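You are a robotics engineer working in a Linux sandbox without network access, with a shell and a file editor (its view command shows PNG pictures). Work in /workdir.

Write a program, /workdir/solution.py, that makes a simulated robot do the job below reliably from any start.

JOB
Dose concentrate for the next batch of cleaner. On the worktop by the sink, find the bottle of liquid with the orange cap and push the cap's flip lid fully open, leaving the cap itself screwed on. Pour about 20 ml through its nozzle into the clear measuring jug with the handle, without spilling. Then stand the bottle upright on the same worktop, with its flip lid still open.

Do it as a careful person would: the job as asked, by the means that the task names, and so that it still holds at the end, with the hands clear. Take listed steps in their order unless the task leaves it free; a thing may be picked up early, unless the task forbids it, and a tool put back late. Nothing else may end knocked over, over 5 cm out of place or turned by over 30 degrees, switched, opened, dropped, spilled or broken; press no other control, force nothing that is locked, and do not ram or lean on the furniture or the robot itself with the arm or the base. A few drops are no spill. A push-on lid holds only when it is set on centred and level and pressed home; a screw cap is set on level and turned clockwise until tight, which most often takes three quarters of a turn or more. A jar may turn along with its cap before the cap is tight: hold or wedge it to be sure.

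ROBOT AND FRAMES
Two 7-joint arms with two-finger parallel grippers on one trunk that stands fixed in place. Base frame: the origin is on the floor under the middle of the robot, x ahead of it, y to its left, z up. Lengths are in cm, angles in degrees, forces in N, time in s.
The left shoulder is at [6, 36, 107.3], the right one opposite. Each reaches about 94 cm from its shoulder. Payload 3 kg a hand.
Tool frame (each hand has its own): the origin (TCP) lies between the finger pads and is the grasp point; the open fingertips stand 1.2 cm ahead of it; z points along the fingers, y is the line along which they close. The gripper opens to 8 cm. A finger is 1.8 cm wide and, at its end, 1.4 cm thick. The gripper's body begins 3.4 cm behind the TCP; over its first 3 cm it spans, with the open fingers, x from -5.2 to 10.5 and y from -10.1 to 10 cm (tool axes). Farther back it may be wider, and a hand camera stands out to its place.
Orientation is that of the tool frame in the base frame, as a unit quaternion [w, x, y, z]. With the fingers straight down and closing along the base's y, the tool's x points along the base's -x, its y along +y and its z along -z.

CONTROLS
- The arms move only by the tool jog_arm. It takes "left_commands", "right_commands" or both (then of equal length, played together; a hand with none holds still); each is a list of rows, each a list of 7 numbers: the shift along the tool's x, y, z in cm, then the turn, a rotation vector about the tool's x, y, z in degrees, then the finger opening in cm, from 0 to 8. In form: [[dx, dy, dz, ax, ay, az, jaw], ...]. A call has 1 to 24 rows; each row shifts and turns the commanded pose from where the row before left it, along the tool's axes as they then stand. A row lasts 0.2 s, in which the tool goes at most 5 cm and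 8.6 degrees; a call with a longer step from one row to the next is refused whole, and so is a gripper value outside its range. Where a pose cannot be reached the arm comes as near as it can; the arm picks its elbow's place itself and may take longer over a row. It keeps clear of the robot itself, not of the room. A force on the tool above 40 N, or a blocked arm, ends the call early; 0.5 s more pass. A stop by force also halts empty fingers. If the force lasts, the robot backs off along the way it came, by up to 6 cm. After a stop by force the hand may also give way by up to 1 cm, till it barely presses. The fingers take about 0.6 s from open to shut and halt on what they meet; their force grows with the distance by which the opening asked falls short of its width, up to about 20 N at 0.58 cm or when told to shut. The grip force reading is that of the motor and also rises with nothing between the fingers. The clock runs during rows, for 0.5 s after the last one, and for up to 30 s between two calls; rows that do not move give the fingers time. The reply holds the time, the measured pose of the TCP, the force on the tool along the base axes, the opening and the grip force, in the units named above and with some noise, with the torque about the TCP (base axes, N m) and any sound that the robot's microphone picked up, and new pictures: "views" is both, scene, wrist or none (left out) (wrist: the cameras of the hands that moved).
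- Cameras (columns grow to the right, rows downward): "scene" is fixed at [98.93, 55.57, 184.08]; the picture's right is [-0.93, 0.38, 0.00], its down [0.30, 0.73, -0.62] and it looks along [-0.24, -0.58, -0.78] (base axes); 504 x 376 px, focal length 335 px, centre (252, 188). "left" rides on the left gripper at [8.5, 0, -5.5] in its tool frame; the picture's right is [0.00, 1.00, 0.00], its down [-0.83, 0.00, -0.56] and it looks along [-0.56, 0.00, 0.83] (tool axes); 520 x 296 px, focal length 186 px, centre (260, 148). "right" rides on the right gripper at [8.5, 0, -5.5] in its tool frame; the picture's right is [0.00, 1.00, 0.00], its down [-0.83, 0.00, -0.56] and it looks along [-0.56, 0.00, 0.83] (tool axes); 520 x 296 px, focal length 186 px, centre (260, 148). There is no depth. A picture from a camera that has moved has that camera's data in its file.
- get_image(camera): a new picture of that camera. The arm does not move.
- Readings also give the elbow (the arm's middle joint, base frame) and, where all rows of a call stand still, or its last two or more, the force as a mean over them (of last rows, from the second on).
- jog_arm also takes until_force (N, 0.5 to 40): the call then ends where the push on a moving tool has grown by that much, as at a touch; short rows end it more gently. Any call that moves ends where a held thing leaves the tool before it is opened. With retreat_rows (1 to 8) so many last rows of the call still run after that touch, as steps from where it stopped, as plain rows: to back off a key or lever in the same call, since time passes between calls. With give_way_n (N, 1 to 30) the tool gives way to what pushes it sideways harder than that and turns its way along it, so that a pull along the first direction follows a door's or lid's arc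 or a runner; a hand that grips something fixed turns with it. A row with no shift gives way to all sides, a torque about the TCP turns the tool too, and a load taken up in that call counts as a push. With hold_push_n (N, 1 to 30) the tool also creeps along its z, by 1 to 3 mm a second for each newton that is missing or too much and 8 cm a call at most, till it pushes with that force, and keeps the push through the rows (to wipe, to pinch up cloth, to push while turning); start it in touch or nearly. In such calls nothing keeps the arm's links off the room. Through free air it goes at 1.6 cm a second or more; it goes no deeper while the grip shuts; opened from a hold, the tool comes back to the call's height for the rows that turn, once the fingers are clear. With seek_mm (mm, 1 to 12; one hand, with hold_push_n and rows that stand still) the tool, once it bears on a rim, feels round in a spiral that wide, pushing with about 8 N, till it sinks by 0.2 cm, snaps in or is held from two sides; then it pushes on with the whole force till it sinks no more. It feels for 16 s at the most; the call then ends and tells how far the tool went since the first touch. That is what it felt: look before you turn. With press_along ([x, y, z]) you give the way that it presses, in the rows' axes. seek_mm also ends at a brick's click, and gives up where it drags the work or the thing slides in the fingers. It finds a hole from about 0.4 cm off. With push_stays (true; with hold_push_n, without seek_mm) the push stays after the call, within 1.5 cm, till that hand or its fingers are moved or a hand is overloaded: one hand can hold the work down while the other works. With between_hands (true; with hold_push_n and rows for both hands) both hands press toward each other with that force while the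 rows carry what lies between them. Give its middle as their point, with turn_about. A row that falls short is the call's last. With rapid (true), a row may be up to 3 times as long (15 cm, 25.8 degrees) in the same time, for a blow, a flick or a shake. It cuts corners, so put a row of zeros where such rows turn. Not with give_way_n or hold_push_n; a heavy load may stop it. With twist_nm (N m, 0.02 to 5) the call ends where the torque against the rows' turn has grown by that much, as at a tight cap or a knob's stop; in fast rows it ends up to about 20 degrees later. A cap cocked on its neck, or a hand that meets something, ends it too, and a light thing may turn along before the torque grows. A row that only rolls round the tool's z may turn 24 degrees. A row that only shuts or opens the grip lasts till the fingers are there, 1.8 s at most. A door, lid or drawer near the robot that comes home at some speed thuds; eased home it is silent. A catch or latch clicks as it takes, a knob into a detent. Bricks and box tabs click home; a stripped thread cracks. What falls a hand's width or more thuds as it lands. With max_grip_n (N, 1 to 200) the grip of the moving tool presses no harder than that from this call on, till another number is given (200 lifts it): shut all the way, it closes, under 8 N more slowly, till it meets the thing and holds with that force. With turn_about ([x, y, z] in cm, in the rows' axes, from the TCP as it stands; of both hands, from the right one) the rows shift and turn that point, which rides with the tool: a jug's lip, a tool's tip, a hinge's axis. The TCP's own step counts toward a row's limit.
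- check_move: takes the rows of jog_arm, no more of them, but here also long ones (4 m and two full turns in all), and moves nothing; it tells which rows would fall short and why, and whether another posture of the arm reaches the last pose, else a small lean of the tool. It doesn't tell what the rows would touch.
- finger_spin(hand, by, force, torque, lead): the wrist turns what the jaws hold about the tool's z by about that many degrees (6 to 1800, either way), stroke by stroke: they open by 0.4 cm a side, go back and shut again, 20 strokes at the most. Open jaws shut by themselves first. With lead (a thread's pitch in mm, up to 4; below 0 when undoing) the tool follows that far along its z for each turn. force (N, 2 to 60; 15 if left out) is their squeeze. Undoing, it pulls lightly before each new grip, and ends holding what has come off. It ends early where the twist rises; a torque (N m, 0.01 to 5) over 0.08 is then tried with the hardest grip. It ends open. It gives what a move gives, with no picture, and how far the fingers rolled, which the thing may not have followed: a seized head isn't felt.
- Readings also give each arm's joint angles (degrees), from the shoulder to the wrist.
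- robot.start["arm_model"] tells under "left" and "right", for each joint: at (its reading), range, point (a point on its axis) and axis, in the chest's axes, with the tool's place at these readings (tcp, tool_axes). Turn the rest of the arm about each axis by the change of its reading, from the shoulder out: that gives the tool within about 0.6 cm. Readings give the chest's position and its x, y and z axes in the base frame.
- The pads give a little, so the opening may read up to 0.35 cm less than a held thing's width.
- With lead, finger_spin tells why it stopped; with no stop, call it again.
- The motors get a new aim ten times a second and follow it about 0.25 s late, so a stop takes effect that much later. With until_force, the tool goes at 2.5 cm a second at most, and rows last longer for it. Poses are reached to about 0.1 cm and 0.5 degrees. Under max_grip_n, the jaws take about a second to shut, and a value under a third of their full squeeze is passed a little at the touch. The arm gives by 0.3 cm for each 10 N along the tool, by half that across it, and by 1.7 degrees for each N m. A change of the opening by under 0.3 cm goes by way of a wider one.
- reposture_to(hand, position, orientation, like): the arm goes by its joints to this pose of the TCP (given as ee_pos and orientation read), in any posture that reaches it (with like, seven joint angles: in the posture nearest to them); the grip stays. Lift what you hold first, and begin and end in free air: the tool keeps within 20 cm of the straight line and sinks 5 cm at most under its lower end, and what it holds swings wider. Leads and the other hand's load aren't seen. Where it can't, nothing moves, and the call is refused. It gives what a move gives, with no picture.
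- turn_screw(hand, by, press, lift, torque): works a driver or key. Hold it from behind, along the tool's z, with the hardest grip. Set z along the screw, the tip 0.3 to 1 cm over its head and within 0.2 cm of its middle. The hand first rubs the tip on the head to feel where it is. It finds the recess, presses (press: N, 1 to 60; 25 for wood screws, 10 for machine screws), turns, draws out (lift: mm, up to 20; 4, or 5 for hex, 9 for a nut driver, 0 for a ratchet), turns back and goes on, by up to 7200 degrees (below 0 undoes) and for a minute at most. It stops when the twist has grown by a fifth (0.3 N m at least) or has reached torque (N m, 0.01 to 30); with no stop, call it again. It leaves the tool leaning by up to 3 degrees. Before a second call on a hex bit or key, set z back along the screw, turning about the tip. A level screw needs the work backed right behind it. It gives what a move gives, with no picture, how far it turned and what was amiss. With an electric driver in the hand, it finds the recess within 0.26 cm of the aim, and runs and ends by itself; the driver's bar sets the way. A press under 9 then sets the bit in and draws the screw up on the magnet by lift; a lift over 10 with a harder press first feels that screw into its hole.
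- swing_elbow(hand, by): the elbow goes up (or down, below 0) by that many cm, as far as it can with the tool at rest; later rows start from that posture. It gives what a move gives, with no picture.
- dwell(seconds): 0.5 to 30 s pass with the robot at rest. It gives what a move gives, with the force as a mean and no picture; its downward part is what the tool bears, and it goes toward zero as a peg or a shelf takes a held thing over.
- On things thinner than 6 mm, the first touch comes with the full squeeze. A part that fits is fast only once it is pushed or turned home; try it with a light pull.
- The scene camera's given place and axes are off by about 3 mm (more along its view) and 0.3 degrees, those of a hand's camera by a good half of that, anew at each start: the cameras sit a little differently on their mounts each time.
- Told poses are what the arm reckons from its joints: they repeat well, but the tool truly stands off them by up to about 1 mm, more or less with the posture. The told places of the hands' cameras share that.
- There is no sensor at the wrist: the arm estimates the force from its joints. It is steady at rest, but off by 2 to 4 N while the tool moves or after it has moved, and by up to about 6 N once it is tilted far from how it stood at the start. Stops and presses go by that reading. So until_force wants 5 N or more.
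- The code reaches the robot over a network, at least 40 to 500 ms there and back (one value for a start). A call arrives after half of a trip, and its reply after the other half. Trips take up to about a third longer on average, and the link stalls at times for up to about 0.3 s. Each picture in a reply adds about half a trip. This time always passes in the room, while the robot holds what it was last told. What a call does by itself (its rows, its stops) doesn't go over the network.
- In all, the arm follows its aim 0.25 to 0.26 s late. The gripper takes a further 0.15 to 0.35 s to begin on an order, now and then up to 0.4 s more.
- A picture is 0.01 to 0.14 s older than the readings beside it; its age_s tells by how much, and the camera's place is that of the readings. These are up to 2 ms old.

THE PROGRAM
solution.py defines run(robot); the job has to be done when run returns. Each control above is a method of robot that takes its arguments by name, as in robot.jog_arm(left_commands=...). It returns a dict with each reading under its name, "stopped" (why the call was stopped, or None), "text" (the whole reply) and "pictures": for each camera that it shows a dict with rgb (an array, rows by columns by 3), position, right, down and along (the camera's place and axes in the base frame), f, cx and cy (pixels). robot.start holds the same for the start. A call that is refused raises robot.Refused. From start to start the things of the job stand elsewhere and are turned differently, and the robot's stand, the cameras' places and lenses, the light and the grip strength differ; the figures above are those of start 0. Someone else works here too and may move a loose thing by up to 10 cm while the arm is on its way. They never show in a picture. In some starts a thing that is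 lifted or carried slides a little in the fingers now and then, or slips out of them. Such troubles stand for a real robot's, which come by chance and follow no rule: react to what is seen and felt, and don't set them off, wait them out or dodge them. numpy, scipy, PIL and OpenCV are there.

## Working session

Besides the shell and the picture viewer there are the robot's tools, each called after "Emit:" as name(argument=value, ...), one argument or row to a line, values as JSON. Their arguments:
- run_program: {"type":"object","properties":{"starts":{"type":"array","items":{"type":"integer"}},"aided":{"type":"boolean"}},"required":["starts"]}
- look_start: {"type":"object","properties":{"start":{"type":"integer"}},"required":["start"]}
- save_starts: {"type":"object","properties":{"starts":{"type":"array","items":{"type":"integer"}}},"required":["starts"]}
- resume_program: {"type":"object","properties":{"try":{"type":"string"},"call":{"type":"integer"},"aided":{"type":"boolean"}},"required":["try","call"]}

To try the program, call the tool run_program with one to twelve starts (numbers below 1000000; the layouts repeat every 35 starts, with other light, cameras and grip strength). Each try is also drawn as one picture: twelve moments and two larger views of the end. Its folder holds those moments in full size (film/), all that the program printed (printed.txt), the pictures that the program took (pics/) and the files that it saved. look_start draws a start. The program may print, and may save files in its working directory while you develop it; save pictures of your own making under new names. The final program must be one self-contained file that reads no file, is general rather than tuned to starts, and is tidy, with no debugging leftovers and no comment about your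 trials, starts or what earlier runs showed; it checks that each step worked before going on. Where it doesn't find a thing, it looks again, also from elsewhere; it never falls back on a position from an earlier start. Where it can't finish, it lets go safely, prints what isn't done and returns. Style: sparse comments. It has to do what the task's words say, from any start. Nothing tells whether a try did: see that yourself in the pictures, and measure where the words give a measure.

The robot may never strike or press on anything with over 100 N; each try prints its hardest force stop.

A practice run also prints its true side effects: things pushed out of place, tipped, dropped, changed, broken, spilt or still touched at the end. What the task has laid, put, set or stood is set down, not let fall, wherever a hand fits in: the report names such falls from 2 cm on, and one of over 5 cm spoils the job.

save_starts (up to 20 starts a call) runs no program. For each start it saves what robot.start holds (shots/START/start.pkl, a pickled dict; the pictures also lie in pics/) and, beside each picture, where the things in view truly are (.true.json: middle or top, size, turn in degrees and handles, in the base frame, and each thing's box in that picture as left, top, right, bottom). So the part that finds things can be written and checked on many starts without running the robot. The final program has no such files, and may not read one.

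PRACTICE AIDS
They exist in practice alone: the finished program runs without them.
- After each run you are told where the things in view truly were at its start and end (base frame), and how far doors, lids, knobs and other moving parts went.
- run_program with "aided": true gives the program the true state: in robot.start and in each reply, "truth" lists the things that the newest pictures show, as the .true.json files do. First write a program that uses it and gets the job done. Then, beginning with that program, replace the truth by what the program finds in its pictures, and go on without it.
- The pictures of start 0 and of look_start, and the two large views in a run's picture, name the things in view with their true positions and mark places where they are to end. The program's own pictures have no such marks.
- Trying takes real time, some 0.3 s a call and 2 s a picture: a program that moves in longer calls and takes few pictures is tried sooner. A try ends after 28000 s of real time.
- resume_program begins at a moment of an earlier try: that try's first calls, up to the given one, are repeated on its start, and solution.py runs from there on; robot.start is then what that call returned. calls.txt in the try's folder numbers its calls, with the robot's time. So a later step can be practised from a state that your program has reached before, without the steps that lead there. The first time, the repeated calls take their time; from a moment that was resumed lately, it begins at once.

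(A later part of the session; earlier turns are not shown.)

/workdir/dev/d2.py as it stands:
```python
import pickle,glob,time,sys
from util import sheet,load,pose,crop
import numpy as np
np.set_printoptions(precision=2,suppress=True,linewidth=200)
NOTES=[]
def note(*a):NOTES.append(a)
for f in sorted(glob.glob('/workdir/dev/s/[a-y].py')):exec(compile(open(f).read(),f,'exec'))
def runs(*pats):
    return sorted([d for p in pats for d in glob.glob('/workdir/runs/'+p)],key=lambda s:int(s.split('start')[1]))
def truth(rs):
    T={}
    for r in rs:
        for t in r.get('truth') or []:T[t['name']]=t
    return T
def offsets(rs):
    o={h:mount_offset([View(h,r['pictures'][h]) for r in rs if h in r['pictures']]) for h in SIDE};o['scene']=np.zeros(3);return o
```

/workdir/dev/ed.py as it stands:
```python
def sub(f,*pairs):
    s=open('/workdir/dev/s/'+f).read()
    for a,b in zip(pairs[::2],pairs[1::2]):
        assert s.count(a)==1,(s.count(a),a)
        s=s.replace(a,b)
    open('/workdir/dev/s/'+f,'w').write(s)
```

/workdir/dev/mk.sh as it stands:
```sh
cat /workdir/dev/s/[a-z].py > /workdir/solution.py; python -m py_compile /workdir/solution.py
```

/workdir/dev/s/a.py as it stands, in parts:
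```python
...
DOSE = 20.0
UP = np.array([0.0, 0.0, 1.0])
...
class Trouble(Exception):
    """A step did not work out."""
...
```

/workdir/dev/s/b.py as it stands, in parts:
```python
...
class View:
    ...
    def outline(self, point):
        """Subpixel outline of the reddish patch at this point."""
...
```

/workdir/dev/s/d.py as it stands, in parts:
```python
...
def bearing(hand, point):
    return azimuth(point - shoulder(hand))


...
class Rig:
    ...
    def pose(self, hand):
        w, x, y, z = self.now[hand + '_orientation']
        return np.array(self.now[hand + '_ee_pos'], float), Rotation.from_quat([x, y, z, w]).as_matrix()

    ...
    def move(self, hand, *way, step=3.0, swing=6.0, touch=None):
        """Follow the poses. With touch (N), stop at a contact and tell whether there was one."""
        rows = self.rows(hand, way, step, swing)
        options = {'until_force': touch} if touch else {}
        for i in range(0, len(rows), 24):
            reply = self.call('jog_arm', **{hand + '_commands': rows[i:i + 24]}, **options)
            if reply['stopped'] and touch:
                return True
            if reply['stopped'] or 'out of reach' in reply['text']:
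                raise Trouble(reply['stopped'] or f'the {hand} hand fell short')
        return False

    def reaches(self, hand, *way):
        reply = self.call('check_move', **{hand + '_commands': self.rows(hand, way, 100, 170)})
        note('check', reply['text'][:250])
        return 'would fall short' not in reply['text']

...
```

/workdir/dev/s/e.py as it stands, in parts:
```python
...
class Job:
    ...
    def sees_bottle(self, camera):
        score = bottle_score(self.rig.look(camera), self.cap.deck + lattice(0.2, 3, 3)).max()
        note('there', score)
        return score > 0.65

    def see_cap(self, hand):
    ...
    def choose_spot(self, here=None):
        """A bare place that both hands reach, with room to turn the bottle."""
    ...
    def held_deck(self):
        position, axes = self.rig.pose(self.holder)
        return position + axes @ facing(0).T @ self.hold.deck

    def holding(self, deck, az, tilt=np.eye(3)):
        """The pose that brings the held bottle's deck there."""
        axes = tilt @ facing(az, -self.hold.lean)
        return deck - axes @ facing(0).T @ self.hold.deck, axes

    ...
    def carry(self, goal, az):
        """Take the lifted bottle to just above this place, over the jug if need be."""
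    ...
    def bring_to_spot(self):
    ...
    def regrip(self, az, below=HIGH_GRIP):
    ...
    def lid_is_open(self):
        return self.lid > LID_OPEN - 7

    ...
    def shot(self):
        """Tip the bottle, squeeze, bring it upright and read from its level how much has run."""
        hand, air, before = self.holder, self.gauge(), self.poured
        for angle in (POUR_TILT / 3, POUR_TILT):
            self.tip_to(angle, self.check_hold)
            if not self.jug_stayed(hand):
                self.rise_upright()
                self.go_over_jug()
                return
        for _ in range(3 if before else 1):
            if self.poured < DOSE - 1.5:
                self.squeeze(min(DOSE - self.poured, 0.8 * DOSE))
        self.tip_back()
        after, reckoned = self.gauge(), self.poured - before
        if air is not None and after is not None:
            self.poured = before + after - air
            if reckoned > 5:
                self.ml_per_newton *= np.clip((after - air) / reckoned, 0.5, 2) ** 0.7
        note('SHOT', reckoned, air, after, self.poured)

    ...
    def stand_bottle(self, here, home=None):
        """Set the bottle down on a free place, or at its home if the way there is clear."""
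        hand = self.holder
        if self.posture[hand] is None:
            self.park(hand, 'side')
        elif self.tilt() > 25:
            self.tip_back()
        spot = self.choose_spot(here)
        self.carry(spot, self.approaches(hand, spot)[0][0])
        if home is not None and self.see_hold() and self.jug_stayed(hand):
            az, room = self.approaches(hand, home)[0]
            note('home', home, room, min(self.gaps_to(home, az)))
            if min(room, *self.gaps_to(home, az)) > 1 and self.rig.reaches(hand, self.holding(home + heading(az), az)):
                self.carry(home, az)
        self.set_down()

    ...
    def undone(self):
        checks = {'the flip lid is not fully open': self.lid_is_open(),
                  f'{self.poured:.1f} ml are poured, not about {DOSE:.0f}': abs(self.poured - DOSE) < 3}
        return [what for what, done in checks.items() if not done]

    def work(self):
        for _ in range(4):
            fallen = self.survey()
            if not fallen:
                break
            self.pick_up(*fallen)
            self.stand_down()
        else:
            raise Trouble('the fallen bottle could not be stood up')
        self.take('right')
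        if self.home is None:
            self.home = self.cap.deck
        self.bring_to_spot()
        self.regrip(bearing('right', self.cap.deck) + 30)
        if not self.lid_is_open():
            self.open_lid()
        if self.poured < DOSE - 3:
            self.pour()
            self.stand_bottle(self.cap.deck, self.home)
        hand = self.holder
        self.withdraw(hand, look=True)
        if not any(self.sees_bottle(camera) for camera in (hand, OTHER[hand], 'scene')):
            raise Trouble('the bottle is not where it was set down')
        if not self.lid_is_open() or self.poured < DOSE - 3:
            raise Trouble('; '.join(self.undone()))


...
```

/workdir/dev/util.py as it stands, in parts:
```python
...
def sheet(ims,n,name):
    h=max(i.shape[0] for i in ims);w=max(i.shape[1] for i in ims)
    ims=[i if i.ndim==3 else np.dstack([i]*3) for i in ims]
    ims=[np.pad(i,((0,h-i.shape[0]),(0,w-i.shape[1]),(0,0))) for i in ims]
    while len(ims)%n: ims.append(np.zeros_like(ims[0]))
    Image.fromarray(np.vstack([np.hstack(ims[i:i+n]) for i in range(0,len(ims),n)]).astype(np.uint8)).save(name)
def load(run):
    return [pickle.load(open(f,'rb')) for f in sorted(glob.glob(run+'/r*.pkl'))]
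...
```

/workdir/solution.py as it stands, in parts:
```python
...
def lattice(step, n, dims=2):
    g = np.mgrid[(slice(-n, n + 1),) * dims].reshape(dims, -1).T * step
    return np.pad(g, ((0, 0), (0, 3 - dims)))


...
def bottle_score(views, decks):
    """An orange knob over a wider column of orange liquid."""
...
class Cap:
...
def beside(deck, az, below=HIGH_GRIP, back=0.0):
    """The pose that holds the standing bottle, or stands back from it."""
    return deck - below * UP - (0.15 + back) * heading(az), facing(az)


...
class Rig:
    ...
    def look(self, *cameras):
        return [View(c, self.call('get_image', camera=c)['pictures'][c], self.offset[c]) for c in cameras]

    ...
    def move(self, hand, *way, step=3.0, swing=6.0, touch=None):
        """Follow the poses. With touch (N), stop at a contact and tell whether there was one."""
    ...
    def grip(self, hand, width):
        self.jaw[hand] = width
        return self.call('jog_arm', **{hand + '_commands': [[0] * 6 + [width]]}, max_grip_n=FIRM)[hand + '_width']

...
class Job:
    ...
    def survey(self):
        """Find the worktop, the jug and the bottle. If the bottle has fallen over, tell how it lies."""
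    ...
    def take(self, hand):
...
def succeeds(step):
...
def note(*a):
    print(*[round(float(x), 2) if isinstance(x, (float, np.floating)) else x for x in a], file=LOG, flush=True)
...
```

```bash
cd /workdir/dev; cat > vo.py <<'EOF'
from d2 import *
ims=[]
for a in sys.argv[1:]:
    r=pickle.load(open(f'/workdir/runs/{a}.pkl','rb')); (h,p),=r['pictures'].items()
    v=View(h,p,r['offset'][h]); T=truth([r]); deck=np.array(T['orange cap']['centre'])+0.47*UP
    im=p['rgb'].copy()
    for x,y in v.outline(deck-0.9*UP).round().astype(int): im[y,x]=(0,255,255)
    ims.append(im[:200,60:460])
sheet(ims,3,'/workdir/pics/v.png')
EOF
python vo.py 037_start44/r242 037_start44/r318 037_start18/r217 037_start18/r169 037_start46/r194 037_start44/r183
```

```text
(no output)
```

View /workdir/pics/v.png

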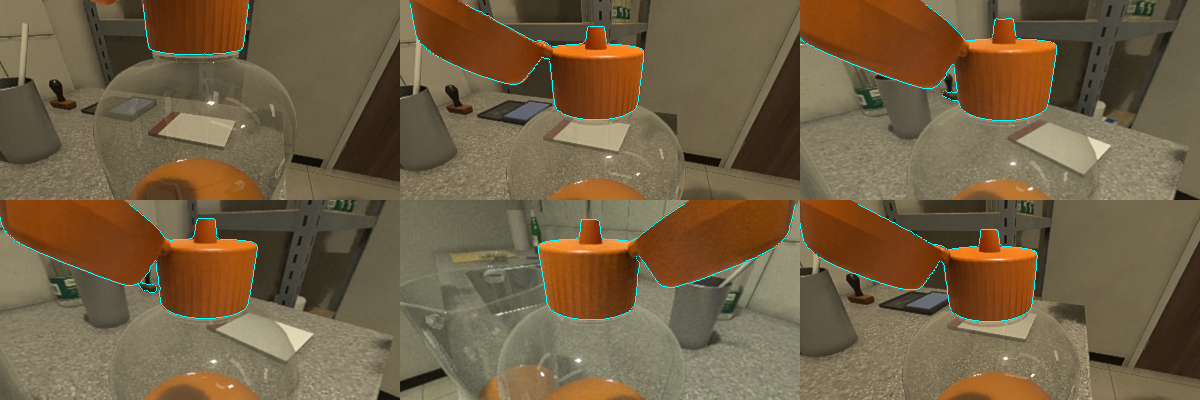

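```bash
cd /workdir/dev; grep -E "^  > " ../runs/037_start19/log.txt | awk '$2>=132 && $2<=220' | grep " l \[" | sed 's/ F .*//' | cut -c5-100; cat > jm.py <<'EOF'
import sys,glob,re,pickle,numpy as np
r=pickle.load(open(glob.glob('/workdir/runs/037_start19/r*.pkl')[0],'rb'))
am=r['arm_model']['left']; J=am['joints'] if 'joints' in am else am
R=np.array([j['range'] for j in J]); print(R.T)
for f in sorted(x for p in sys.argv[1:] for x in glob.glob(f'/workdir/runs/{p}/log.txt')):
    o=[]
    for h in 'rl':
        q=np.array([[int(x) for x in m.split()] for m in re.findall(r' %s \[.*?\] q \[(.*?)\]'%h,open(f).read())])
        o.append(np.minimum(q-R[:,0],R[:,1]-q).min(0).astype(int))
    print(f.split('/')[3],*o)
EOF
python jm.py '035*' '037*'
```

```text
133 205.7 jog_ l [ 61.8   7.2 100.5] q [-96 -24 118 136 160  67  31] el 135
135 207.6 jog_ l [ 63.4   5.6 100.3] q [-97 -28 120 132 162  66  32] el 133
137 210.0 jog_ l [66.8  2.5 98.9] q [-108  -32  132  123  164   63   31] el 131
139 212.4 jog_ l [66.8  2.4 98.9] q [-108  -32  132  123  164   62   31] el 131
140 214.2 jog_ l [ 66.8   2.4 101.4] q [-107  -29  130  123  162   60   32] el 132
142 217.1 jog_ l [ 66.8   2.5 117.4] q [-100   -9  126  116  149   38   33] el 138
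145 221.1 jog_ l [ 79.   20.8 118. ] q [-128  -29  121  103  126   73   63] el 133
150 230.5 jog_ l [ 80.6  26.7 112.5] q [-123  -39  110   99  107   62   43] el 130
154 234.5 jog_ l [ 81.   28.8 109.8] q [-113  -53  101  100   99   39   24] el 125
156 238.2 jog_ l [ 80.4  25.8 113.7] q [-104  -72   93  100   86   19   18] el 116
160 240.7 jog_ l [ 80.4  25.8 113.8] q [-104  -72   93  100   86   19   18] el 116
162 244.0 jog_ l [ 80.3  25.7 113.8] q [-104  -72   93  100   86   19   18] el 116
165 264.2 jog_ l [ 81.1  28.7 109.7] q [-113  -52  102  100   98   39   24] el 125
167 267.6 jog_ l [ 80.5  26.6 112.4] q [-124  -38  111   99  106   60   42] el 130
169 269.6 jog_ l [ 80.5  26.7 112.4] q [-124  -38  111   99  106   60   42] el 130
170 272.3 jog_ l [ 79.1  20.8 118.2] q [-129  -29  122  103  126   73   62] el 133
178 288.7 jog_ l [ 80.5  26.6 112.4] q [-124  -38  110   99  106   62   42] el 130
182 292.7 jog_ l [ 81.   28.8 109.8] q [-113  -53  101  100   99   40   24] el 125
184 296.1 jog_ l [ 80.3  25.8 113.8] q [-104  -72   93  100   87   19   17] el 116
188 298.6 jog_ l [ 80.3  25.8 113.7] q [-104  -72   93  100   87   19   17] el 116
190 301.9 jog_ l [ 80.3  25.8 113.8] q [-104  -72   93  100   87   19   17] el 116
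192 307.3 jog_ l [ 80.4  25.8 113.7] q [-104  -72   93  100   87   19   17] el 116
195 312.9 jog_ l [ 81.1  28.8 109.7] q [-113  -52  102  100   98   40   24] el 125
197 316.5 jog_ l [ 80.5  26.5 112.4] q [-124  -38  111  100  106   61   42] el 131
199 318.5 jog_ l [ 80.5  26.5 112.4] q [-124  -38  111   99  106   61   42] el 130
200 321.2 jog_ l [ 79.   20.8 118.1] q [-129  -29  122  103  126   74   62] el 133
204 332.7 jog_ l [ 66.8   2.4 118.1] q [-97  -9 123 115 157  34  28] el 138
206 336.7 jog_ l [ 66.8   2.7 101.4] q [-137  -20  163  122  164   53   16] el 134
212 340.4 jog_ l [ 66.8   2.7 100.8] q [-137  -20  163  122  164   54   15] el 134
213 341.9 jog_ l [ 66.8   2.7 101.4] q [-137  -20  163  122  164   53   16] el 135
215 343.5 jog_ l [ 66.7   2.6 101.3] q [-137  -20  163  122  164   53   16] el 134
217 348.5 jog_ l [66.7  2.7 98.9] q [-138  -22  164  122  164   55   15] el 134
220 351.4 jog_ l [66.7  2.7 98.9] q [-138  -22  164  122  164   55   16] el 134Traceback (most recent call last):
  File "/workdir/dev/jm.py", line 4, in <module>
    R=np.array([j['range'] for j in J]); print(R.T)
                ~^^^^^^^^^
TypeError: string indices must be integers, not 'str'
```

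```bash
cd /workdir/dev; cat > e1.py <<'EOF'
from ed import sub
sub('d.py', """            if reply['stopped'] or 'out of reach' in reply['text']:
                raise Trouble(reply['stopped'] or f'the {hand} hand fell short')
        return False
""", """            if reply['stopped'] or 'out of reach' in reply['text'] and not self.is_near(hand, *way[-1]):
                raise Trouble(reply['stopped'] or f'the {hand} hand fell short')
        return False

    def is_near(self, hand, goal, goal_axes):
        position, axes = self.pose(hand)
        return np.linalg.norm(goal - position) < 0.6 and np.abs(goal_axes - axes).max() < 0.04
""")
sub('e.py', """        self.bring_to_spot()
        self.regrip(bearing('right', self.cap.deck) + 30)
        if not self.lid_is_open():""", """        if self.undone():
            self.bring_to_spot()
            self.regrip(bearing('right', self.cap.deck) + 30)
        if not self.lid_is_open():""")
EOF
python e1.py; sed -i "s/^am=.*//; s/^R=.*/R=np.array([[-166,166],[-101,101],[-166,166],[4,176],[-166,166],[-1,215],[-211,121]])/" jm.py; python jm.py '035*' '037*'; python -c "
import pickle,glob
r=pickle.load(open(glob.glob('/workdir/runs/037_start19/r*.pkl')[0],'rb'))
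print(r['arm_model']['left']['range'])"
```

```text
035_start1 [60 18 38 35 45  4 19] [140  63 154  45 160  24  26]
035_start10 [ 60  21  38  35  41 -19  19] [140  70 157  45 159  23  27]
035_start12 [40 24 27 30 41 12 35] [60 36 38 36 68  0 27]
035_start14 [61  3 38 32 41 -9 29] [138  70 150  44 154  26  35]
035_start15 [61 15 38 36 41  2 35] [60 47 38 35 32  2 34]
035_start5 [61 24 38 35 40  9 18] [135  63 154  45 160  24  23]
037_start16 [56 45 36 36 39  9 17] [138  70 157  44 159  23  30]
037_start17 [ 60   2  38  33  38 -10  30] [138  70 142  45 144  26  35]
037_start18 [39 20 26 31 53  7 35] [25 20 26 36  2 13 25]
037_start19 [ 58  19  37  36  48 -22  35] [28 29  2 36  2 13 32]
037_start35 [61 27 38 21 41 14 18] [143  70 154  45 157  21  35]
037_start38 [61  5 38 32 42 -7 25] [135  61 148  44 155  26  34]
037_start39 [62 22 38 35 48  8 21] [138  65 155  44 160  26  24]
037_start41 [54 34 34 36 41 13 34] [147  70 156  44 159  26  35]
037_start43 [60 23 38 35 40 11 34] [61 40 38 33 52 11 17]
037_start44 [ 59  22  37  35  46 -23  35] [61 27 38 35 71 12 27]
037_start46 [47 24 31 36 39 -8 35] [131  51 147  44 153  26  34]
037_start48 [40 23 27 31 45 10 35] [61 41 38 36 70 13 28]
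[[-164.0, 164.0], [-99.0, 99.0], [-164.0, 164.0], [6.0, 174.0], [-164.0, 164.0], [-33.0, 179.0], [-209.0, 119.0]]
```

```bash
cd /workdir/dev; cat > e1.py <<'EOF'
from ed import sub
sub('e.py', """        spot = self.choose_spot(here)
        self.carry(spot, self.approaches(hand, spot)[0][0])
""", """        spot = self.choose_spot(here)
        over, approaches = np.append(spot[:2], self.held_deck()[2]), self.approaches(hand, spot)
        usable = (az for az, room in approaches
                  if room > 0.4 and self.rig.reaches(hand, self.holding(over, az), self.holding(spot, az)))
        self.carry(spot, next(usable, approaches[0][0]))
""")
EOF
python e1.py; for f in $(ls -v ../runs/03[57]*/log.txt); do echo $(echo $f | cut -d/ -f3) $(grep -E "^(SHOT|squeeze)" $f | awk '/^SHOT/{print "["$2"->"$4-$3"]"} /^squeeze/{print "F"$2"/"$3" t"$8}'); done
```

```text
035_start1 F36.9/22.7 t17.9 [13.72->13.76] F35.8/22.7 t2.6 [6.24->6.12]
035_start5 F23.8/8.9 t18.3 [13.33->13.3] F23.1/9.3 t3.3 [6.7->7.18]
035_start10 F44.1/26.7 t18.0 [16.27->16.52] F44.1/26.4 t1.2 [3.49->3.67]
035_start12 F24.2/10.3 t18.0 [12.74->14.79] F23.5/9.9 t1.3 [5.21->4.91]
035_start14 F42.8/26.6 t17.9 [15.29->14.98] F42.4/26.3 t1.2 [5.01->4.13]
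035_start15 F22.6/11.0 t18.0 [10.39->10.57] F21.3/10.9 t9.4 [9.43->10.27]
037_start16 F32.6/20.6 t18.2 [11.96->13.15] F33.1/20.2 t3.4 [6.85->6.88]
037_start17 F21.1/10.4 t18.0 [10.0->9.34] F20.7/10.8 t18.0 [9.35->10.69]
037_start18 F30.1/15.2 t18.1 [15.39->18.2]
037_start19 F32.8/19.4 t17.9 [13.72->11.62] F32.9/19.5 t5.3 [8.38->8.74]
037_start35 F45.1/28.2 t18.1 [16.17->15.76] F43.6/28.1 t1.3 [4.24->3.52]
037_start38 F41.5/26.1 t18.0 [14.99->14.52] F41.2/26.4 t1.4 [5.48->5.2]
037_start39 F22.8/9.3 t18.1 [13.23->13.15] F22.0/10.1 t3.9 [6.85->8.26]
037_start41
037_start43 F42.3/27.1 t17.9 [14.8->15.7] F42.0/26.5 t1.2 [4.3->4.62]
037_start44 F23.1/9.2 t18.0 [14.11->16.07] F23.7/9.9 t1.3 [3.93->3.53]
037_start46 F33.3/20.4 t17.9 [11.66->12.53] F32.1/17.4 t2.9 [7.47->7.33]
037_start48 F22.5/9.4 t17.9 [13.33->13.3] F23.3/9.8 t3.3 [6.7->7.96]
```

```bash
cd /workdir/dev; cat > e1.py <<'EOF'
from ed import sub
sub('e.py', """        score = bottle_score(self.rig.look(camera), self.cap.deck + lattice(0.2, 3, 3)).max()
        note('there', score)
        return score > 0.65
""", """        return bottle_score(self.rig.look(camera), self.cap.deck + lattice(0.2, 3, 3)).max() > 0.65
""")
EOF
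python e1.py; cat > fin.sh <<'EOF'
cat /workdir/dev/s/[a-e].py | grep -vE '^\s+(note\(|bare_worktop\.dbg)' | python -c "import sys; print(sys.stdin.read().rstrip())" > /workdir/solution.py
python -m py_compile /workdir/solution.py; python -m pyflakes /workdir/solution.py 2>/dev/null; grep -n "note\|truth\|open(" /workdir/solution.py; wc -l /workdir/solution.py
EOF
sh fin.sh; sh mk.sh
```

```text
896:            rig.move(hand, (grasp[0] + self.way_into_open(deck, az, grasp), axes), step=0.3)
911:    def way_into_open(self, deck, az, grasp):
948:    def lid_is_open(self):
963:        if not self.lid_is_open():
1118:        checks = {'the flip lid is not fully open': self.lid_is_open(),
1137:        if not self.lid_is_open():
1146:        if not self.lid_is_open() or self.poured < DOSE - 3:
1170 /workdir/solution.py
```

Emit:
run_program(
  starts=[41,54,70,71,72,73,74,75,76,77,78,79],
  aided=true,
)

```text
start 41: the program ran to its end; ended at 350 s after 207 calls; force stops 0; side effects: none; picture: runs/038_start41/film.png
truly, at the start (base frame, cm): flip lid of the concentrate bottle middle [77.8, -10.2, 107.3], turned to -0.0 degrees (shut 0.0, open 150.0); concentrate bottle middle [77.8, -10.2, 98.8], turned -23.0 degrees; measuring jug middle [63.7, 4.1, 98.2], turned -95.0 degrees; right sink unit worktop top [85.8, -9.2, 91.0], turned -90.0 degrees; orange cap middle [77.8, -10.2, 106.3], turned -23.0 degrees
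truly, at the end (base frame, cm): flip lid of the concentrate bottle middle [79.1, -13.2, 107.0], turned to 150.0 degrees (shut 0.0, open 150.0); concentrate bottle middle [78.5, -10.6, 98.8], turned -166.0 degrees; measuring jug middle [63.7, 4.1, 98.2], turned -95.0 degrees; right sink unit worktop top [85.8, -9.2, 91.0], turned -90.0 degrees; orange cap middle [78.5, -10.6, 106.3], turned -166.0 degrees; batch pad middle [72.0, -26.0, 91.4], turned -90.0 degrees; stirring paddle middle [91.0, -14.7, 100.1], turned 0.0 degrees
truly, parts that move: flip lid of the concentrate bottle turns from 0 (shut) to 150 (open) degrees: -0 at the start, -0 to 150 on the way, 150 at the end; flip lid of the empty stock bottle turns from 0 (shut) to 150 (open) degrees: -0 at the start, -0 to -0 on the way, -0 at the end
Done: 19.3 ml poured, and the bottle stands with its lid at 149 degrees.

start 54: the program ran to its end; ended at 356 s after 217 calls; force stops 0; side effects: none; picture: runs/038_start54/film.png
truly, at the start (base frame, cm): flip lid of the concentrate bottle middle [77.6, -8.4, 107.3], turned to -0.0 degrees (shut 0.0, open 150.0); concentrate bottle middle [77.6, -8.4, 98.8], turned 156.0 degrees; measuring jug middle [79.4, 18.9, 98.2], turned 48.0 degrees; right sink unit worktop top [90.8, -4.2, 91.0], turned -90.0 degrees
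truly, at the end (base frame, cm): flip lid of the concentrate bottle middle [67.7, -0.3, 107.0], turned to 150.0 degrees (shut 0.0, open 150.0); concentrate bottle middle [67.9, -2.9, 98.8], turned 4.0 degrees; measuring jug middle [79.4, 18.9, 98.2], turned 49.0 degrees; right sink unit worktop top [90.8, -4.2, 91.0], turned -90.0 degrees; orange cap middle [67.9, -2.9, 106.3], turned 4.0 degrees; batch pad middle [77.0, -21.0, 91.4], turned -90.0 degrees
truly, parts that move: flip lid of the concentrate bottle turns from 0 (shut) to 150 (open) degrees: -0 at the start, -0 to 150 on the way, 150 at the end; flip lid of the empty stock bottle turns from 0 (shut) to 150 (open) degrees: -0 at the start, -0 to -0 on the way, -0 at the end; top right sink unit drawer slides from 0 (shut) to 475 (open) mm: 0 at the start, 0 to 0 on the way, 0 at the end; second right sink unit drawer slides from 0 (shut) to 475 (open) mm: 0 at the start, 0 to 0 on the way, 0 at the end; tap spout turns from 0 (shut) to 60 (open) degrees: 0 at the start, 0 to 0 on the way, 0 at the end; tap lever turns from 0 (shut) to 40 (open) degrees: 0 at the start, 0 to 0 on the way, 0 at the end
Done: 20.6 ml poured, and the bottle stands with its lid at 150 degrees.

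start 70: the program ran to its end; ended at 340 s after 188 calls; force stops 0; side effects: none; picture: runs/038_start70/film.png
truly, at the start (base frame, cm): flip lid of the concentrate bottle middle [70.1, -14.5, 107.3], turned to -0.0 degrees (shut 0.0, open 150.0); concentrate bottle middle [70.1, -14.5, 98.8], turned 118.0 degrees; measuring jug middle [88.2, 0.6, 98.2], turned -166.0 degrees; right sink unit worktop top [85.8, -9.2, 91.0], turned -90.0 degrees; orange cap middle [70.1, -14.5, 106.3], turned 118.0 degrees; batch pad middle [72.0, -26.0, 91.4], turned -90.0 degrees
truly, at the end (base frame, cm): flip lid of the concentrate bottle middle [71.1, -16.9, 107.0], turned to 150.0 degrees (shut 0.0, open 150.0); concentrate bottle middle [70.1, -14.4, 98.8], turned -158.0 degrees; measuring jug middle [88.2, 0.6, 98.2], turned -166.0 degrees; right sink unit worktop top [85.8, -9.2, 91.0], turned -90.0 degrees; orange cap middle [70.1, -14.4, 106.3], turned -158.0 degrees; batch pad middle [72.0, -26.0, 91.4], turned -90.0 degrees; stirring paddle middle [91.0, -17.3, 100.1], turned 0.0 degrees
truly, parts that move: flip lid of the concentrate bottle turns from 0 (shut) to 150 (open) degrees: -0 at the start, -0 to 150 on the way, 150 at the end; flip lid of the empty stock bottle turns from 0 (shut) to 150 (open) degrees: -0 at the start, -0 to -0 on the way, -0 at the end
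Done: 20.0 ml poured, and the bottle stands with its lid at 150 degrees.

start 71: the program ran to its end; ended at 365 s after 207 calls; force stops 0; side effects: none; picture: runs/038_start71/film.png
truly, at the start (base frame, cm): flip lid of the concentrate bottle middle [76.1, -14.8, 107.3], turned to -0.0 degrees (shut 0.0, open 150.0); concentrate bottle middle [76.1, -14.8, 98.8], turned -33.0 degrees; measuring jug middle [76.2, 10.5, 98.2], turned -16.0 degrees; right sink unit worktop top [90.8, -9.2, 91.0], turned -90.0 degrees; orange cap middle [76.1, -14.8, 106.3], turned -33.0 degrees
truly, at the end (base frame, cm): flip lid of the concentrate bottle middle [76.9, -17.1, 107.0], turned to 150.0 degrees (shut 0.0, open 150.0); concentrate bottle middle [76.0, -14.6, 98.8], turned -161.0 degrees; measuring jug middle [76.2, 10.5, 98.2], turned -16.0 degrees; right sink unit worktop top [90.8, -9.2, 91.0], turned -90.0 degrees; orange cap middle [76.0, -14.6, 106.3], turned -161.0 degrees; batch pad middle [77.0, -26.0, 91.4], turned -90.0 degrees
truly, parts that move: flip lid of the concentrate bottle turns from 0 (shut) to 150 (open) degrees: -0 at the start, -0 to 150 on the way, 150 at the end; flip lid of the empty stock bottle turns from 0 (shut) to 150 (open) degrees: -0 at the start, -0 to -0 on the way, -0 at the end; top right sink unit drawer slides from 0 (shut) to 475 (open) mm: 0 at the start, 0 to 0 on the way, 0 at the end; second right sink unit drawer slides from 0 (shut) to 475 (open) mm: 0 at the start, 0 to 0 on the way, 0 at the end
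Done: 19.1 ml poured, and the bottle stands with its lid at 150 degrees.

start 72: the program ran to its end; ended at 415 s after 248 calls; force stops 0; side effects: none; picture: runs/038_start72/film.png
truly, at the start (base frame, cm): flip lid of the concentrate bottle middle [86.4, -20.9, 107.3], turned to -0.0 degrees (shut 0.0, open 150.0); concentrate bottle middle [86.4, -20.9, 98.8], turned -8.0 degrees; measuring jug middle [86.8, 12.3, 98.2], turned -31.0 degrees; right sink unit worktop top [95.8, -14.2, 91.0], turned -90.0 degrees
truly, at the end (base frame, cm): flip lid of the concentrate bottle middle [72.8, 0.4, 107.0], turned to 150.0 degrees (shut 0.0, open 150.0); concentrate bottle middle [72.1, -2.1, 98.8], turned -16.0 degrees; measuring jug middle [86.8, 12.3, 98.2], turned -31.0 degrees; right sink unit worktop top [95.8, -14.2, 91.0], turned -90.0 degrees; orange cap middle [72.1, -2.1, 106.3], turned -16.0 degrees; batch pad middle [82.0, -31.0, 91.4], turned -90.0 degrees
truly, parts that move: flip lid of the concentrate bottle turns from 0 (shut) to 150 (open) degrees: -0 at the start, -0 to 150 on the way, 150 at the end; flip lid of the empty stock bottle turns from 0 (shut) to 150 (open) degrees: -0 at the start, -0 to -0 on the way, -0 at the end; top right sink unit drawer slides from 0 (shut) to 475 (open) mm: 0 at the start, 0 to 0 on the way, 0 at the end; second right sink unit drawer slides from 0 (shut) to 475 (open) mm: 0 at the start, 0 to 0 on the way, 0 at the end; tap spout turns from 0 (shut) to 60 (open) degrees: 0 at the start, 0 to 0 on the way, 0 at the end; tap lever turns from 0 (shut) to 40 (open) degrees: 0 at the start, 0 to 0 on the way, 0 at the end
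Done: 20.0 ml poured, and the bottle stands with its lid at 151 degrees.

start 73: the program ran to its end; ended at 213 s after 140 calls; force stops 0; side effects: none; picture: runs/038_start73/film.png
truly, at the start (base frame, cm): flip lid of the concentrate bottle middle [79.2, -11.8, 107.3], turned to -0.0 degrees (shut 0.0, open 150.0); concentrate bottle middle [79.2, -11.8, 98.8], turned -142.0 degrees; measuring jug middle [66.6, -0.5, 98.2], turned 92.0 degrees; right sink unit worktop top [90.8, -14.2, 91.0], turned -90.0 degrees
truly, at the end (base frame, cm): flip lid of the concentrate bottle middle [80.5, -14.1, 107.0], turned to 150.0 degrees (shut 0.0, open 150.0); concentrate bottle middle [79.2, -11.8, 98.8], turned -150.0 degrees; measuring jug middle [66.6, -0.5, 98.2], turned 92.0 degrees; right sink unit worktop top [90.8, -14.2, 91.0], turned -90.0 degrees; orange cap middle [79.2, -11.8, 106.3], turned -150.0 degrees; batch pad middle [77.0, -31.0, 91.4], turned -90.0 degrees
truly, parts that move: flip lid of the concentrate bottle turns from 0 (shut) to 150 (open) degrees: -0 at the start, -0 to 150 on the way, 150 at the end; flip lid of the empty stock bottle turns from 0 (shut) to 150 (open) degrees: -0 at the start, -0 to -0 on the way, -0 at the end; top right sink unit drawer slides from 0 (shut) to 475 (open) mm: 0 at the start, 0 to 0 on the way, 0 at the end; second right sink unit drawer slides from 0 (shut) to 475 (open) mm: 0 at the start, 0 to 0 on the way, 0 at the end
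Done: 18.1 ml poured, and the bottle stands with its lid at 150 degrees.

start 74: the program ran to its end; ended at 371 s after 208 calls; force stops 0; side effects: none; picture: runs/038_start74/film.png
truly, at the start (base frame, cm): flip lid of the concentrate bottle middle [89.3, -17.4, 107.3], turned to -0.0 degrees (shut 0.0, open 150.0); concentrate bottle middle [89.3, -17.4, 98.8], turned 38.0 degrees; measuring jug middle [87.2, -0.9, 98.2], turned -3.0 degrees; right sink unit worktop top [95.8, -14.2, 91.0], turned -90.0 degrees; orange cap middle [89.3, -17.4, 106.3], turned 38.0 degrees
truly, at the end (base frame, cm): flip lid of the concentrate bottle middle [90.1, -19.8, 107.0], turned to 150.0 degrees (shut 0.0, open 150.0); concentrate bottle middle [89.4, -17.2, 98.8], turned -165.0 degrees; measuring jug middle [87.2, -0.9, 98.2], turned -3.0 degrees; right sink unit worktop top [95.8, -14.2, 91.0], turned -90.0 degrees; orange cap middle [89.4, -17.2, 106.3], turned -165.0 degrees; batch pad middle [82.0, -31.0, 91.4], turned -90.0 degrees
truly, parts that move: flip lid of the concentrate bottle turns from 0 (shut) to 150 (open) degrees: -0 at the start, -0 to 150 on the way, 150 at the end; flip lid of the empty stock bottle turns from 0 (shut) to 150 (open) degrees: -0 at the start, -0 to -0 on the way, -0 at the end; top right sink unit drawer slides from 0 (shut) to 475 (open) mm: 0 at the start, 0 to 0 on the way, 0 at the end; second right sink unit drawer slides from 0 (shut) to 475 (open) mm: 0 at the start, 0 to 0 on the way, 0 at the end
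Done: 20.0 ml poured, and the bottle stands with its lid at 150 degrees.

start 75: the program ran to its end; ended at 270 s after 178 calls; force stops 0; side effects: none; picture: runs/038_start75/film.png
truly, at the start (base frame, cm): flip lid of the concentrate bottle middle [75.6, -16.1, 107.3], turned to -0.0 degrees (shut 0.0, open 150.0); concentrate bottle middle [75.6, -16.1, 98.8], turned 163.0 degrees; measuring jug middle [78.4, -0.3, 98.2], turned 10.0 degrees; right sink unit worktop top [85.8, -14.2, 91.0], turned -90.0 degrees; orange cap middle [75.6, -16.1, 106.3], turned 163.0 degrees
truly, at the end (base frame, cm): flip lid of the concentrate bottle middle [76.4, -18.5, 107.0], turned to 150.0 degrees (shut 0.0, open 150.0); concentrate bottle middle [75.6, -16.0, 98.8], turned -162.0 degrees; measuring jug middle [78.4, -0.3, 98.2], turned 10.0 degrees; right sink unit worktop top [85.8, -14.2, 91.0], turned -90.0 degrees; orange cap middle [75.6, -16.0, 106.3], turned -162.0 degrees; batch pad middle [72.0, -31.0, 91.4], turned -90.0 degrees; stirring paddle middle [88.3, -17.0, 100.1], turned 0.0 degrees; steel pot middle [88.3, -15.0, 96.5], turned 0.0 degrees
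truly, parts that move: flip lid of the concentrate bottle turns from 0 (shut) to 150 (open) degrees: -0 at the start, -0 to 150 on the way, 150 at the end; flip lid of the empty stock bottle turns from 0 (shut) to 150 (open) degrees: -0 at the start, -0 to -0 on the way, -0 at the end
Done: 19.1 ml poured, and the bottle stands with its lid at 150 degrees.

start 76: the program ran to its end; ended at 461 s after 258 calls; force stops 0; side effects: none; picture: runs/038_start76/film.png
truly, at the start (base frame, cm): flip lid of the concentrate bottle middle [77.8, -10.2, 107.3], turned to -0.0 degrees (shut 0.0, open 150.0); concentrate bottle middle [77.8, -10.2, 98.8], turned -23.0 degrees; measuring jug middle [63.7, 4.1, 98.2], turned -95.0 degrees; right sink unit worktop top [85.8, -9.2, 91.0], turned -90.0 degrees; orange cap middle [77.8, -10.2, 106.3], turned -23.0 degrees; batch pad middle [72.0, -26.0, 91.4], turned -90.0 degrees
truly, at the end (base frame, cm): flip lid of the concentrate bottle middle [78.6, -12.7, 107.0], turned to 150.0 degrees (shut 0.0, open 150.0); concentrate bottle middle [77.9, -10.1, 98.8], turned -165.0 degrees; measuring jug middle [63.7, 4.1, 98.2], turned -95.0 degrees; right sink unit worktop top [85.8, -9.2, 91.0], turned -90.0 degrees; orange cap middle [77.9, -10.1, 106.3], turned -165.0 degrees; batch pad middle [72.0, -26.0, 91.4], turned -90.0 degrees; stirring paddle middle [91.0, -14.7, 100.1], turned 0.0 degrees
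truly, parts that move: flip lid of the concentrate bottle turns from 0 (shut) to 150 (open) degrees: -0 at the start, -0 to 150 on the way, 150 at the end; flip lid of the empty stock bottle turns from 0 (shut) to 150 (open) degrees: -0 at the start, -0 to -0 on the way, -0 at the end; top right sink unit drawer slides from 0 (shut) to 475 (open) mm: 0 at the start, 0 to 0 on the way, 0 at the end; second right sink unit drawer slides from 0 (shut) to 475 (open) mm: 0 at the start, 0 to 0 on the way, 0 at the end; tap spout turns from 0 (shut) to 60 (open) degrees: 0 at the start, 0 to 0 on the way, 0 at the end
Trouble: the bottle has slid too far in the fingers.
Done: 20.6 ml poured, and the bottle stands with its lid at 150 degrees.

start 77: the program ran to its end; ended at 284 s after 177 calls; force stops 0; side effects: none; picture: runs/038_start77/film.png
truly, at the start (base frame, cm): flip lid of the concentrate bottle middle [85.5, -16.8, 107.3], turned to -0.0 degrees (shut 0.0, open 150.0); concentrate bottle middle [85.5, -16.8, 98.8], turned 143.0 degrees; measuring jug middle [80.8, 1.3, 98.2], turned -10.0 degrees; right sink unit worktop top [90.8, -14.2, 91.0], turned -90.0 degrees
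truly, at the end (base frame, cm): flip lid of the concentrate bottle middle [86.2, -19.3, 107.0], turned to 150.0 degrees (shut 0.0, open 150.0); concentrate bottle middle [85.4, -16.7, 98.8], turned -164.0 degrees; measuring jug middle [80.8, 1.3, 98.2], turned -10.0 degrees; right sink unit worktop top [90.8, -14.2, 91.0], turned -90.0 degrees; orange cap middle [85.4, -16.7, 106.3], turned -164.0 degrees; batch pad middle [77.0, -31.0, 91.4], turned -90.0 degrees
truly, parts that move: flip lid of the concentrate bottle turns from 0 (shut) to 150 (open) degrees: -0 at the start, -0 to 150 on the way, 150 at the end; flip lid of the empty stock bottle turns from 0 (shut) to 150 (open) degrees: -0 at the start, -0 to -0 on the way, -0 at the end; top right sink unit drawer slides from 0 (shut) to 475 (open) mm: 0 at the start, 0 to 0 on the way, 0 at the end; second right sink unit drawer slides from 0 (shut) to 475 (open) mm: 0 at the start, 0 to 0 on the way, 0 at the end
Done: 18.6 ml poured, and the bottle stands with its lid at 150 degrees.

start 78: the program ran to its end; ended at 437 s after 248 calls; force stops 0; side effects: none; picture: runs/038_start78/film.png
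truly, at the start (base frame, cm): flip lid of the concentrate bottle middle [81.2, -16.8, 107.3], turned to -0.0 degrees (shut 0.0, open 150.0); concentrate bottle middle [81.2, -16.8, 98.8], turned -80.0 degrees; measuring jug middle [89.1, 9.8, 98.2], turned -10.0 degrees; right sink unit worktop top [90.8, -14.2, 91.0], turned -90.0 degrees
truly, at the end (base frame, cm): flip lid of the concentrate bottle middle [68.6, 2.0, 107.0], turned to 150.0 degrees (shut 0.0, open 150.0); concentrate bottle middle [67.0, -0.1, 98.8], turned -37.0 degrees; measuring jug middle [89.1, 9.8, 98.2], turned -10.0 degrees; right sink unit worktop top [90.8, -14.2, 91.0], turned -90.0 degrees; orange cap middle [67.0, -0.1, 106.3], turned -37.0 degrees; batch pad middle [77.0, -31.0, 91.4], turned -90.0 degrees; stirring paddle middle [91.3, -17.0, 100.1], turned 0.0 degrees
truly, parts that move: flip lid of the concentrate bottle turns from 0 (shut) to 150 (open) degrees: -0 at the start, -0 to 150 on the way, 150 at the end; flip lid of the empty stock bottle turns from 0 (shut) to 150 (open) degrees: -0 at the start, -0 to -0 on the way, -0 at the end; top right sink unit drawer slides from 0 (shut) to 475 (open) mm: 0 at the start, 0 to 0 on the way, 0 at the end; second right sink unit drawer slides from 0 (shut) to 475 (open) mm: 0 at the start, 0 to 0 on the way, 0 at the end; tap spout turns from 0 (shut) to 60 (open) degrees: 0 at the start, 0 to 0 on the way, 0 at the end; tap lever turns from 0 (shut) to 40 (open) degrees: 0 at the start, 0 to 0 on the way, 0 at the end
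Done: 19.4 ml poured, and the bottle stands with its lid at 151 degrees.

start 79: the program ran to its end; ended at 421 s after 236 calls; force stops 0; side effects: none; picture: runs/038_start79/film.png
truly, at the start (base frame, cm): flip lid of the concentrate bottle middle [83.3, -11.9, 107.3], turned to -0.0 degrees (shut 0.0, open 150.0); concentrate bottle middle [83.3, -11.9, 98.8], turned -78.0 degrees; measuring jug middle [88.4, 18.3, 98.2], turned -180.0 degrees; right sink unit worktop top [90.8, -9.2, 91.0], turned -90.0 degrees
truly, at the end (base frame, cm): flip lid of the concentrate bottle middle [85.3, -9.4, 107.0], turned to 150.0 degrees (shut 0.0, open 150.0); concentrate bottle middle [84.2, -11.8, 98.8], turned -25.0 degrees; measuring jug middle [88.4, 18.3, 98.2], turned -180.0 degrees; right sink unit worktop top [90.8, -9.2, 91.0], turned -90.0 degrees; orange cap middle [84.2, -11.8, 106.3], turned -25.0 degrees; batch pad middle [77.0, -26.0, 91.4], turned -90.0 degrees
truly, parts that move: flip lid of the concentrate bottle turns from 0 (shut) to 150 (open) degrees: -0 at the start, -0 to 150 on the way, 150 at the end; flip lid of the empty stock bottle turns from 0 (shut) to 150 (open) degrees: -0 at the start, -0 to -0 on the way, -0 at the end; top right sink unit drawer slides from 0 (shut) to 475 (open) mm: 0 at the start, 0 to 0 on the way, 0 at the end; second right sink unit drawer slides from 0 (shut) to 475 (open) mm: 0 at the start, 0 to 0 on the way, 0 at the end; tap spout turns from 0 (shut) to 60 (open) degrees: 0 at the start, 0 to 0 on the way, 0 at the end; tap lever turns from 0 (shut) to 40 (open) degrees: 0 at the start, 0 to 0 on the way, 0 at the end
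Done: 19.9 ml poured, and the bottle stands with its lid at 150 degrees.
```

```bash
cd /workdir/dev; cat > e1.py <<'EOF'
from ed import sub
sub('e.py', "0.8 * DOSE", "0.65 * DOSE")
EOF
python e1.py; sh mk.sh; grep -h "^Trouble" ../runs/*/printed.txt | sort | uniq -c | sort -rn | cut -c1-120; grep -l "bottle is not where it was\.\|jug is not where" ../runs/*/printed.txt; grep -B9 "^TROUBLE" ../runs/038_start76/log.txt | cut -c1-100
```

```text
     18 Trouble: the bottle has slid too far in the fingers.
     10 Trouble: neither hand can get at the fallen bottle.
      8 Trouble: the jug was not found.
      5 Trouble: the bottle does not stand where it did.
      4 Trouble: stopped in row 9 (right hand): the held thing left the tool; the commanded pose is now the measured one
      3 Trouble: the bottle did not come down on the worktop.
      2 Trouble: the bottle slipped out of the fingers.
      1 Trouble: the right hand fell short.
      1 Trouble: the lid did not open fully.
      1 Trouble: the left hand fell short.
      1 Trouble: the bottle is not where it was set down.
      1 Trouble: stopped in row 8 (right hand): the held thing left the tool; the commanded pose is now the measured one
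      1 Trouble: stopped in row 7 (right hand): the held thing left the tool; the commanded pose is now the measured one
      1 Trouble: stopped in row 5 (right hand): the held thing left the tool; the commanded pose is now the measured one
      1 Trouble: stopped in row 3 (right hand): the held thing left the tool; the commanded pose is now the measured one
      1 Trouble: stopped in row 18 (right hand): the held thing left the tool; the commanded pose is now the measured on
      1 Trouble: stopped in row 11 (right hand): the held thing left the tool; the commanded pose is now the measured on
  > 35 59.2 jog_ r [ 77.8 -10.3  98.9] q [-40  66  70  97  85  23  26] el 118 F [-3.0, 2.2, -1.3] w 
   T orange cap [77.9, -10.2, 106.3] tab -113.0 tilt 0
vessel [64.25  5.27 90.85] 0.47 0.33
vessel [ 91.45 -12.83  90.85] 0.77 0.55
spot [ 61.79 -11.3  106.68] 3.51 right
  > 38 63.4 jog_ r [ 77.8 -10.3 101.4] q [-40  64  72  98  85  23  28] el 119 F [-2.2, 2.1, -0.4] w 
   T orange cap [77.9, -10.3, 106.3] tab -107.0 tilt 0
cap [  0.16   0.02   6.04 180.53  22.88   0.  ] 20.07 1.35 False
cap [  0.13   0.02   5.26 198.52   0.29   0.  ] 0.07 0.17 False
TROUBLE the bottle has slid too far in the fingers
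```

```bash
cd /workdir/dev; cat > y2.py <<'EOF'

def run(robot):
    job = Job(robot)
    for shift in ((1.2, 0.8, 0), (1.5, -1.5, 0), (4, 5.5, 0)):
        def step():
            job.survey()
            job.cap.deck = job.cap.deck + shift
            job.take('right')
            print('taken', shift, job.cap.deck)
        succeeds(step); succeeds(job.stand_down)
    job.survey(); job.take('right'); job.bring_to_spot()
    rig = job.rig
    rig.grip('right', 8)
    az = job.az('right')
    rig.move('right', beside(job.cap.deck, az, 0.7), step=0.5)
    print('width', rig.grip('right', 0))
    job.hold = Cap(np.array([0.15, 0, 7.9]), None, 0)
    rig.move('right', beside(job.cap.deck + 6 * UP, az, 0.7), step=0.5)
    print(succeeds(job.stand_down))
EOF
sh mk.sh; cat y2.py >> ../solution.py
```

```text
(no output)
```

Emit:
run_program(
  starts=[81],
  aided=true,
)

```text
start 81: the program ran to its end; ended at 232 s after 151 calls; force stops 0; side effects: none; picture: runs/039_start81/film.png
truly, at the start (base frame, cm): flip lid of the concentrate bottle middle [76.7, -20.2, 107.3], turned to -0.0 degrees (shut 0.0, open 150.0); concentrate bottle middle [76.7, -20.2, 98.8], turned -23.0 degrees; measuring jug middle [67.0, -4.6, 98.2], turned 72.0 degrees; right sink unit worktop top [90.8, -14.2, 91.0], turned -90.0 degrees; orange cap middle [76.7, -20.2, 106.3], turned -23.0 degrees
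truly, at the end (base frame, cm): flip lid of the concentrate bottle middle [65.7, -21.2, 107.3], turned to -0.0 degrees (shut 0.0, open 150.0); concentrate bottle middle [65.7, -21.2, 98.8], turned -16.0 degrees; measuring jug middle [67.0, -4.6, 98.2], turned 72.0 degrees; right sink unit worktop top [90.8, -14.2, 91.0], turned -90.0 degrees; orange cap middle [65.7, -21.2, 106.3], turned -16.0 degrees; batch pad middle [77.0, -31.0, 91.4], turned -90.0 degrees
truly, parts that move: flip lid of the concentrate bottle turns from 0 (shut) to 150 (open) degrees: -0 at the start, -0 to -0 on the way, -0 at the end; flip lid of the empty stock bottle turns from 0 (shut) to 150 (open) degrees: -0 at the start, -0 to -0 on the way, -0 at the end; top right sink unit drawer slides from 0 (shut) to 475 (open) mm: 0 at the start, 0 to 0 on the way, 0 at the end; second right sink unit drawer slides from 0 (shut) to 475 (open) mm: 0 at the start, 0 to 0 on the way, 0 at the end
taken (1.2, 0.8, 0) [ 76.67 -20.25 106.78]
Trouble: the bottle is not where it was.
Trouble: the bottle is not where it was.
width 2.43
True
```

```bash
cd /workdir/dev; sed -i 's/"note\\|truth\\|open("/"note(\\|truth\\| open(\\|pickle\\|dbg"/' fin.sh; sh fin.sh; md5sum ../solution.py; tail -16 ../solution.py
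```

```text
1170 /workdir/solution.py
77d528cf80f1fcc299f4b0d29bd3a813  ../solution.py
        return False
    return True


def run(robot):
    job = Job(robot)
    for _ in range(5):
        if succeeds(job.work):
            undone = job.undone()
            break
        undone = job.undone() + ['the bottle was not seen standing open at the end']
        if not any(succeeds(job.stand_down) for _ in range(3)):
            undone.append('the hands are not clear')
            break
    print(f'Not done: {"; ".join(undone)}.' if undone else
          f'Done: {job.poured:.1f} ml poured, and the bottle stands with its lid at {job.lid:.0f} degrees.')
```

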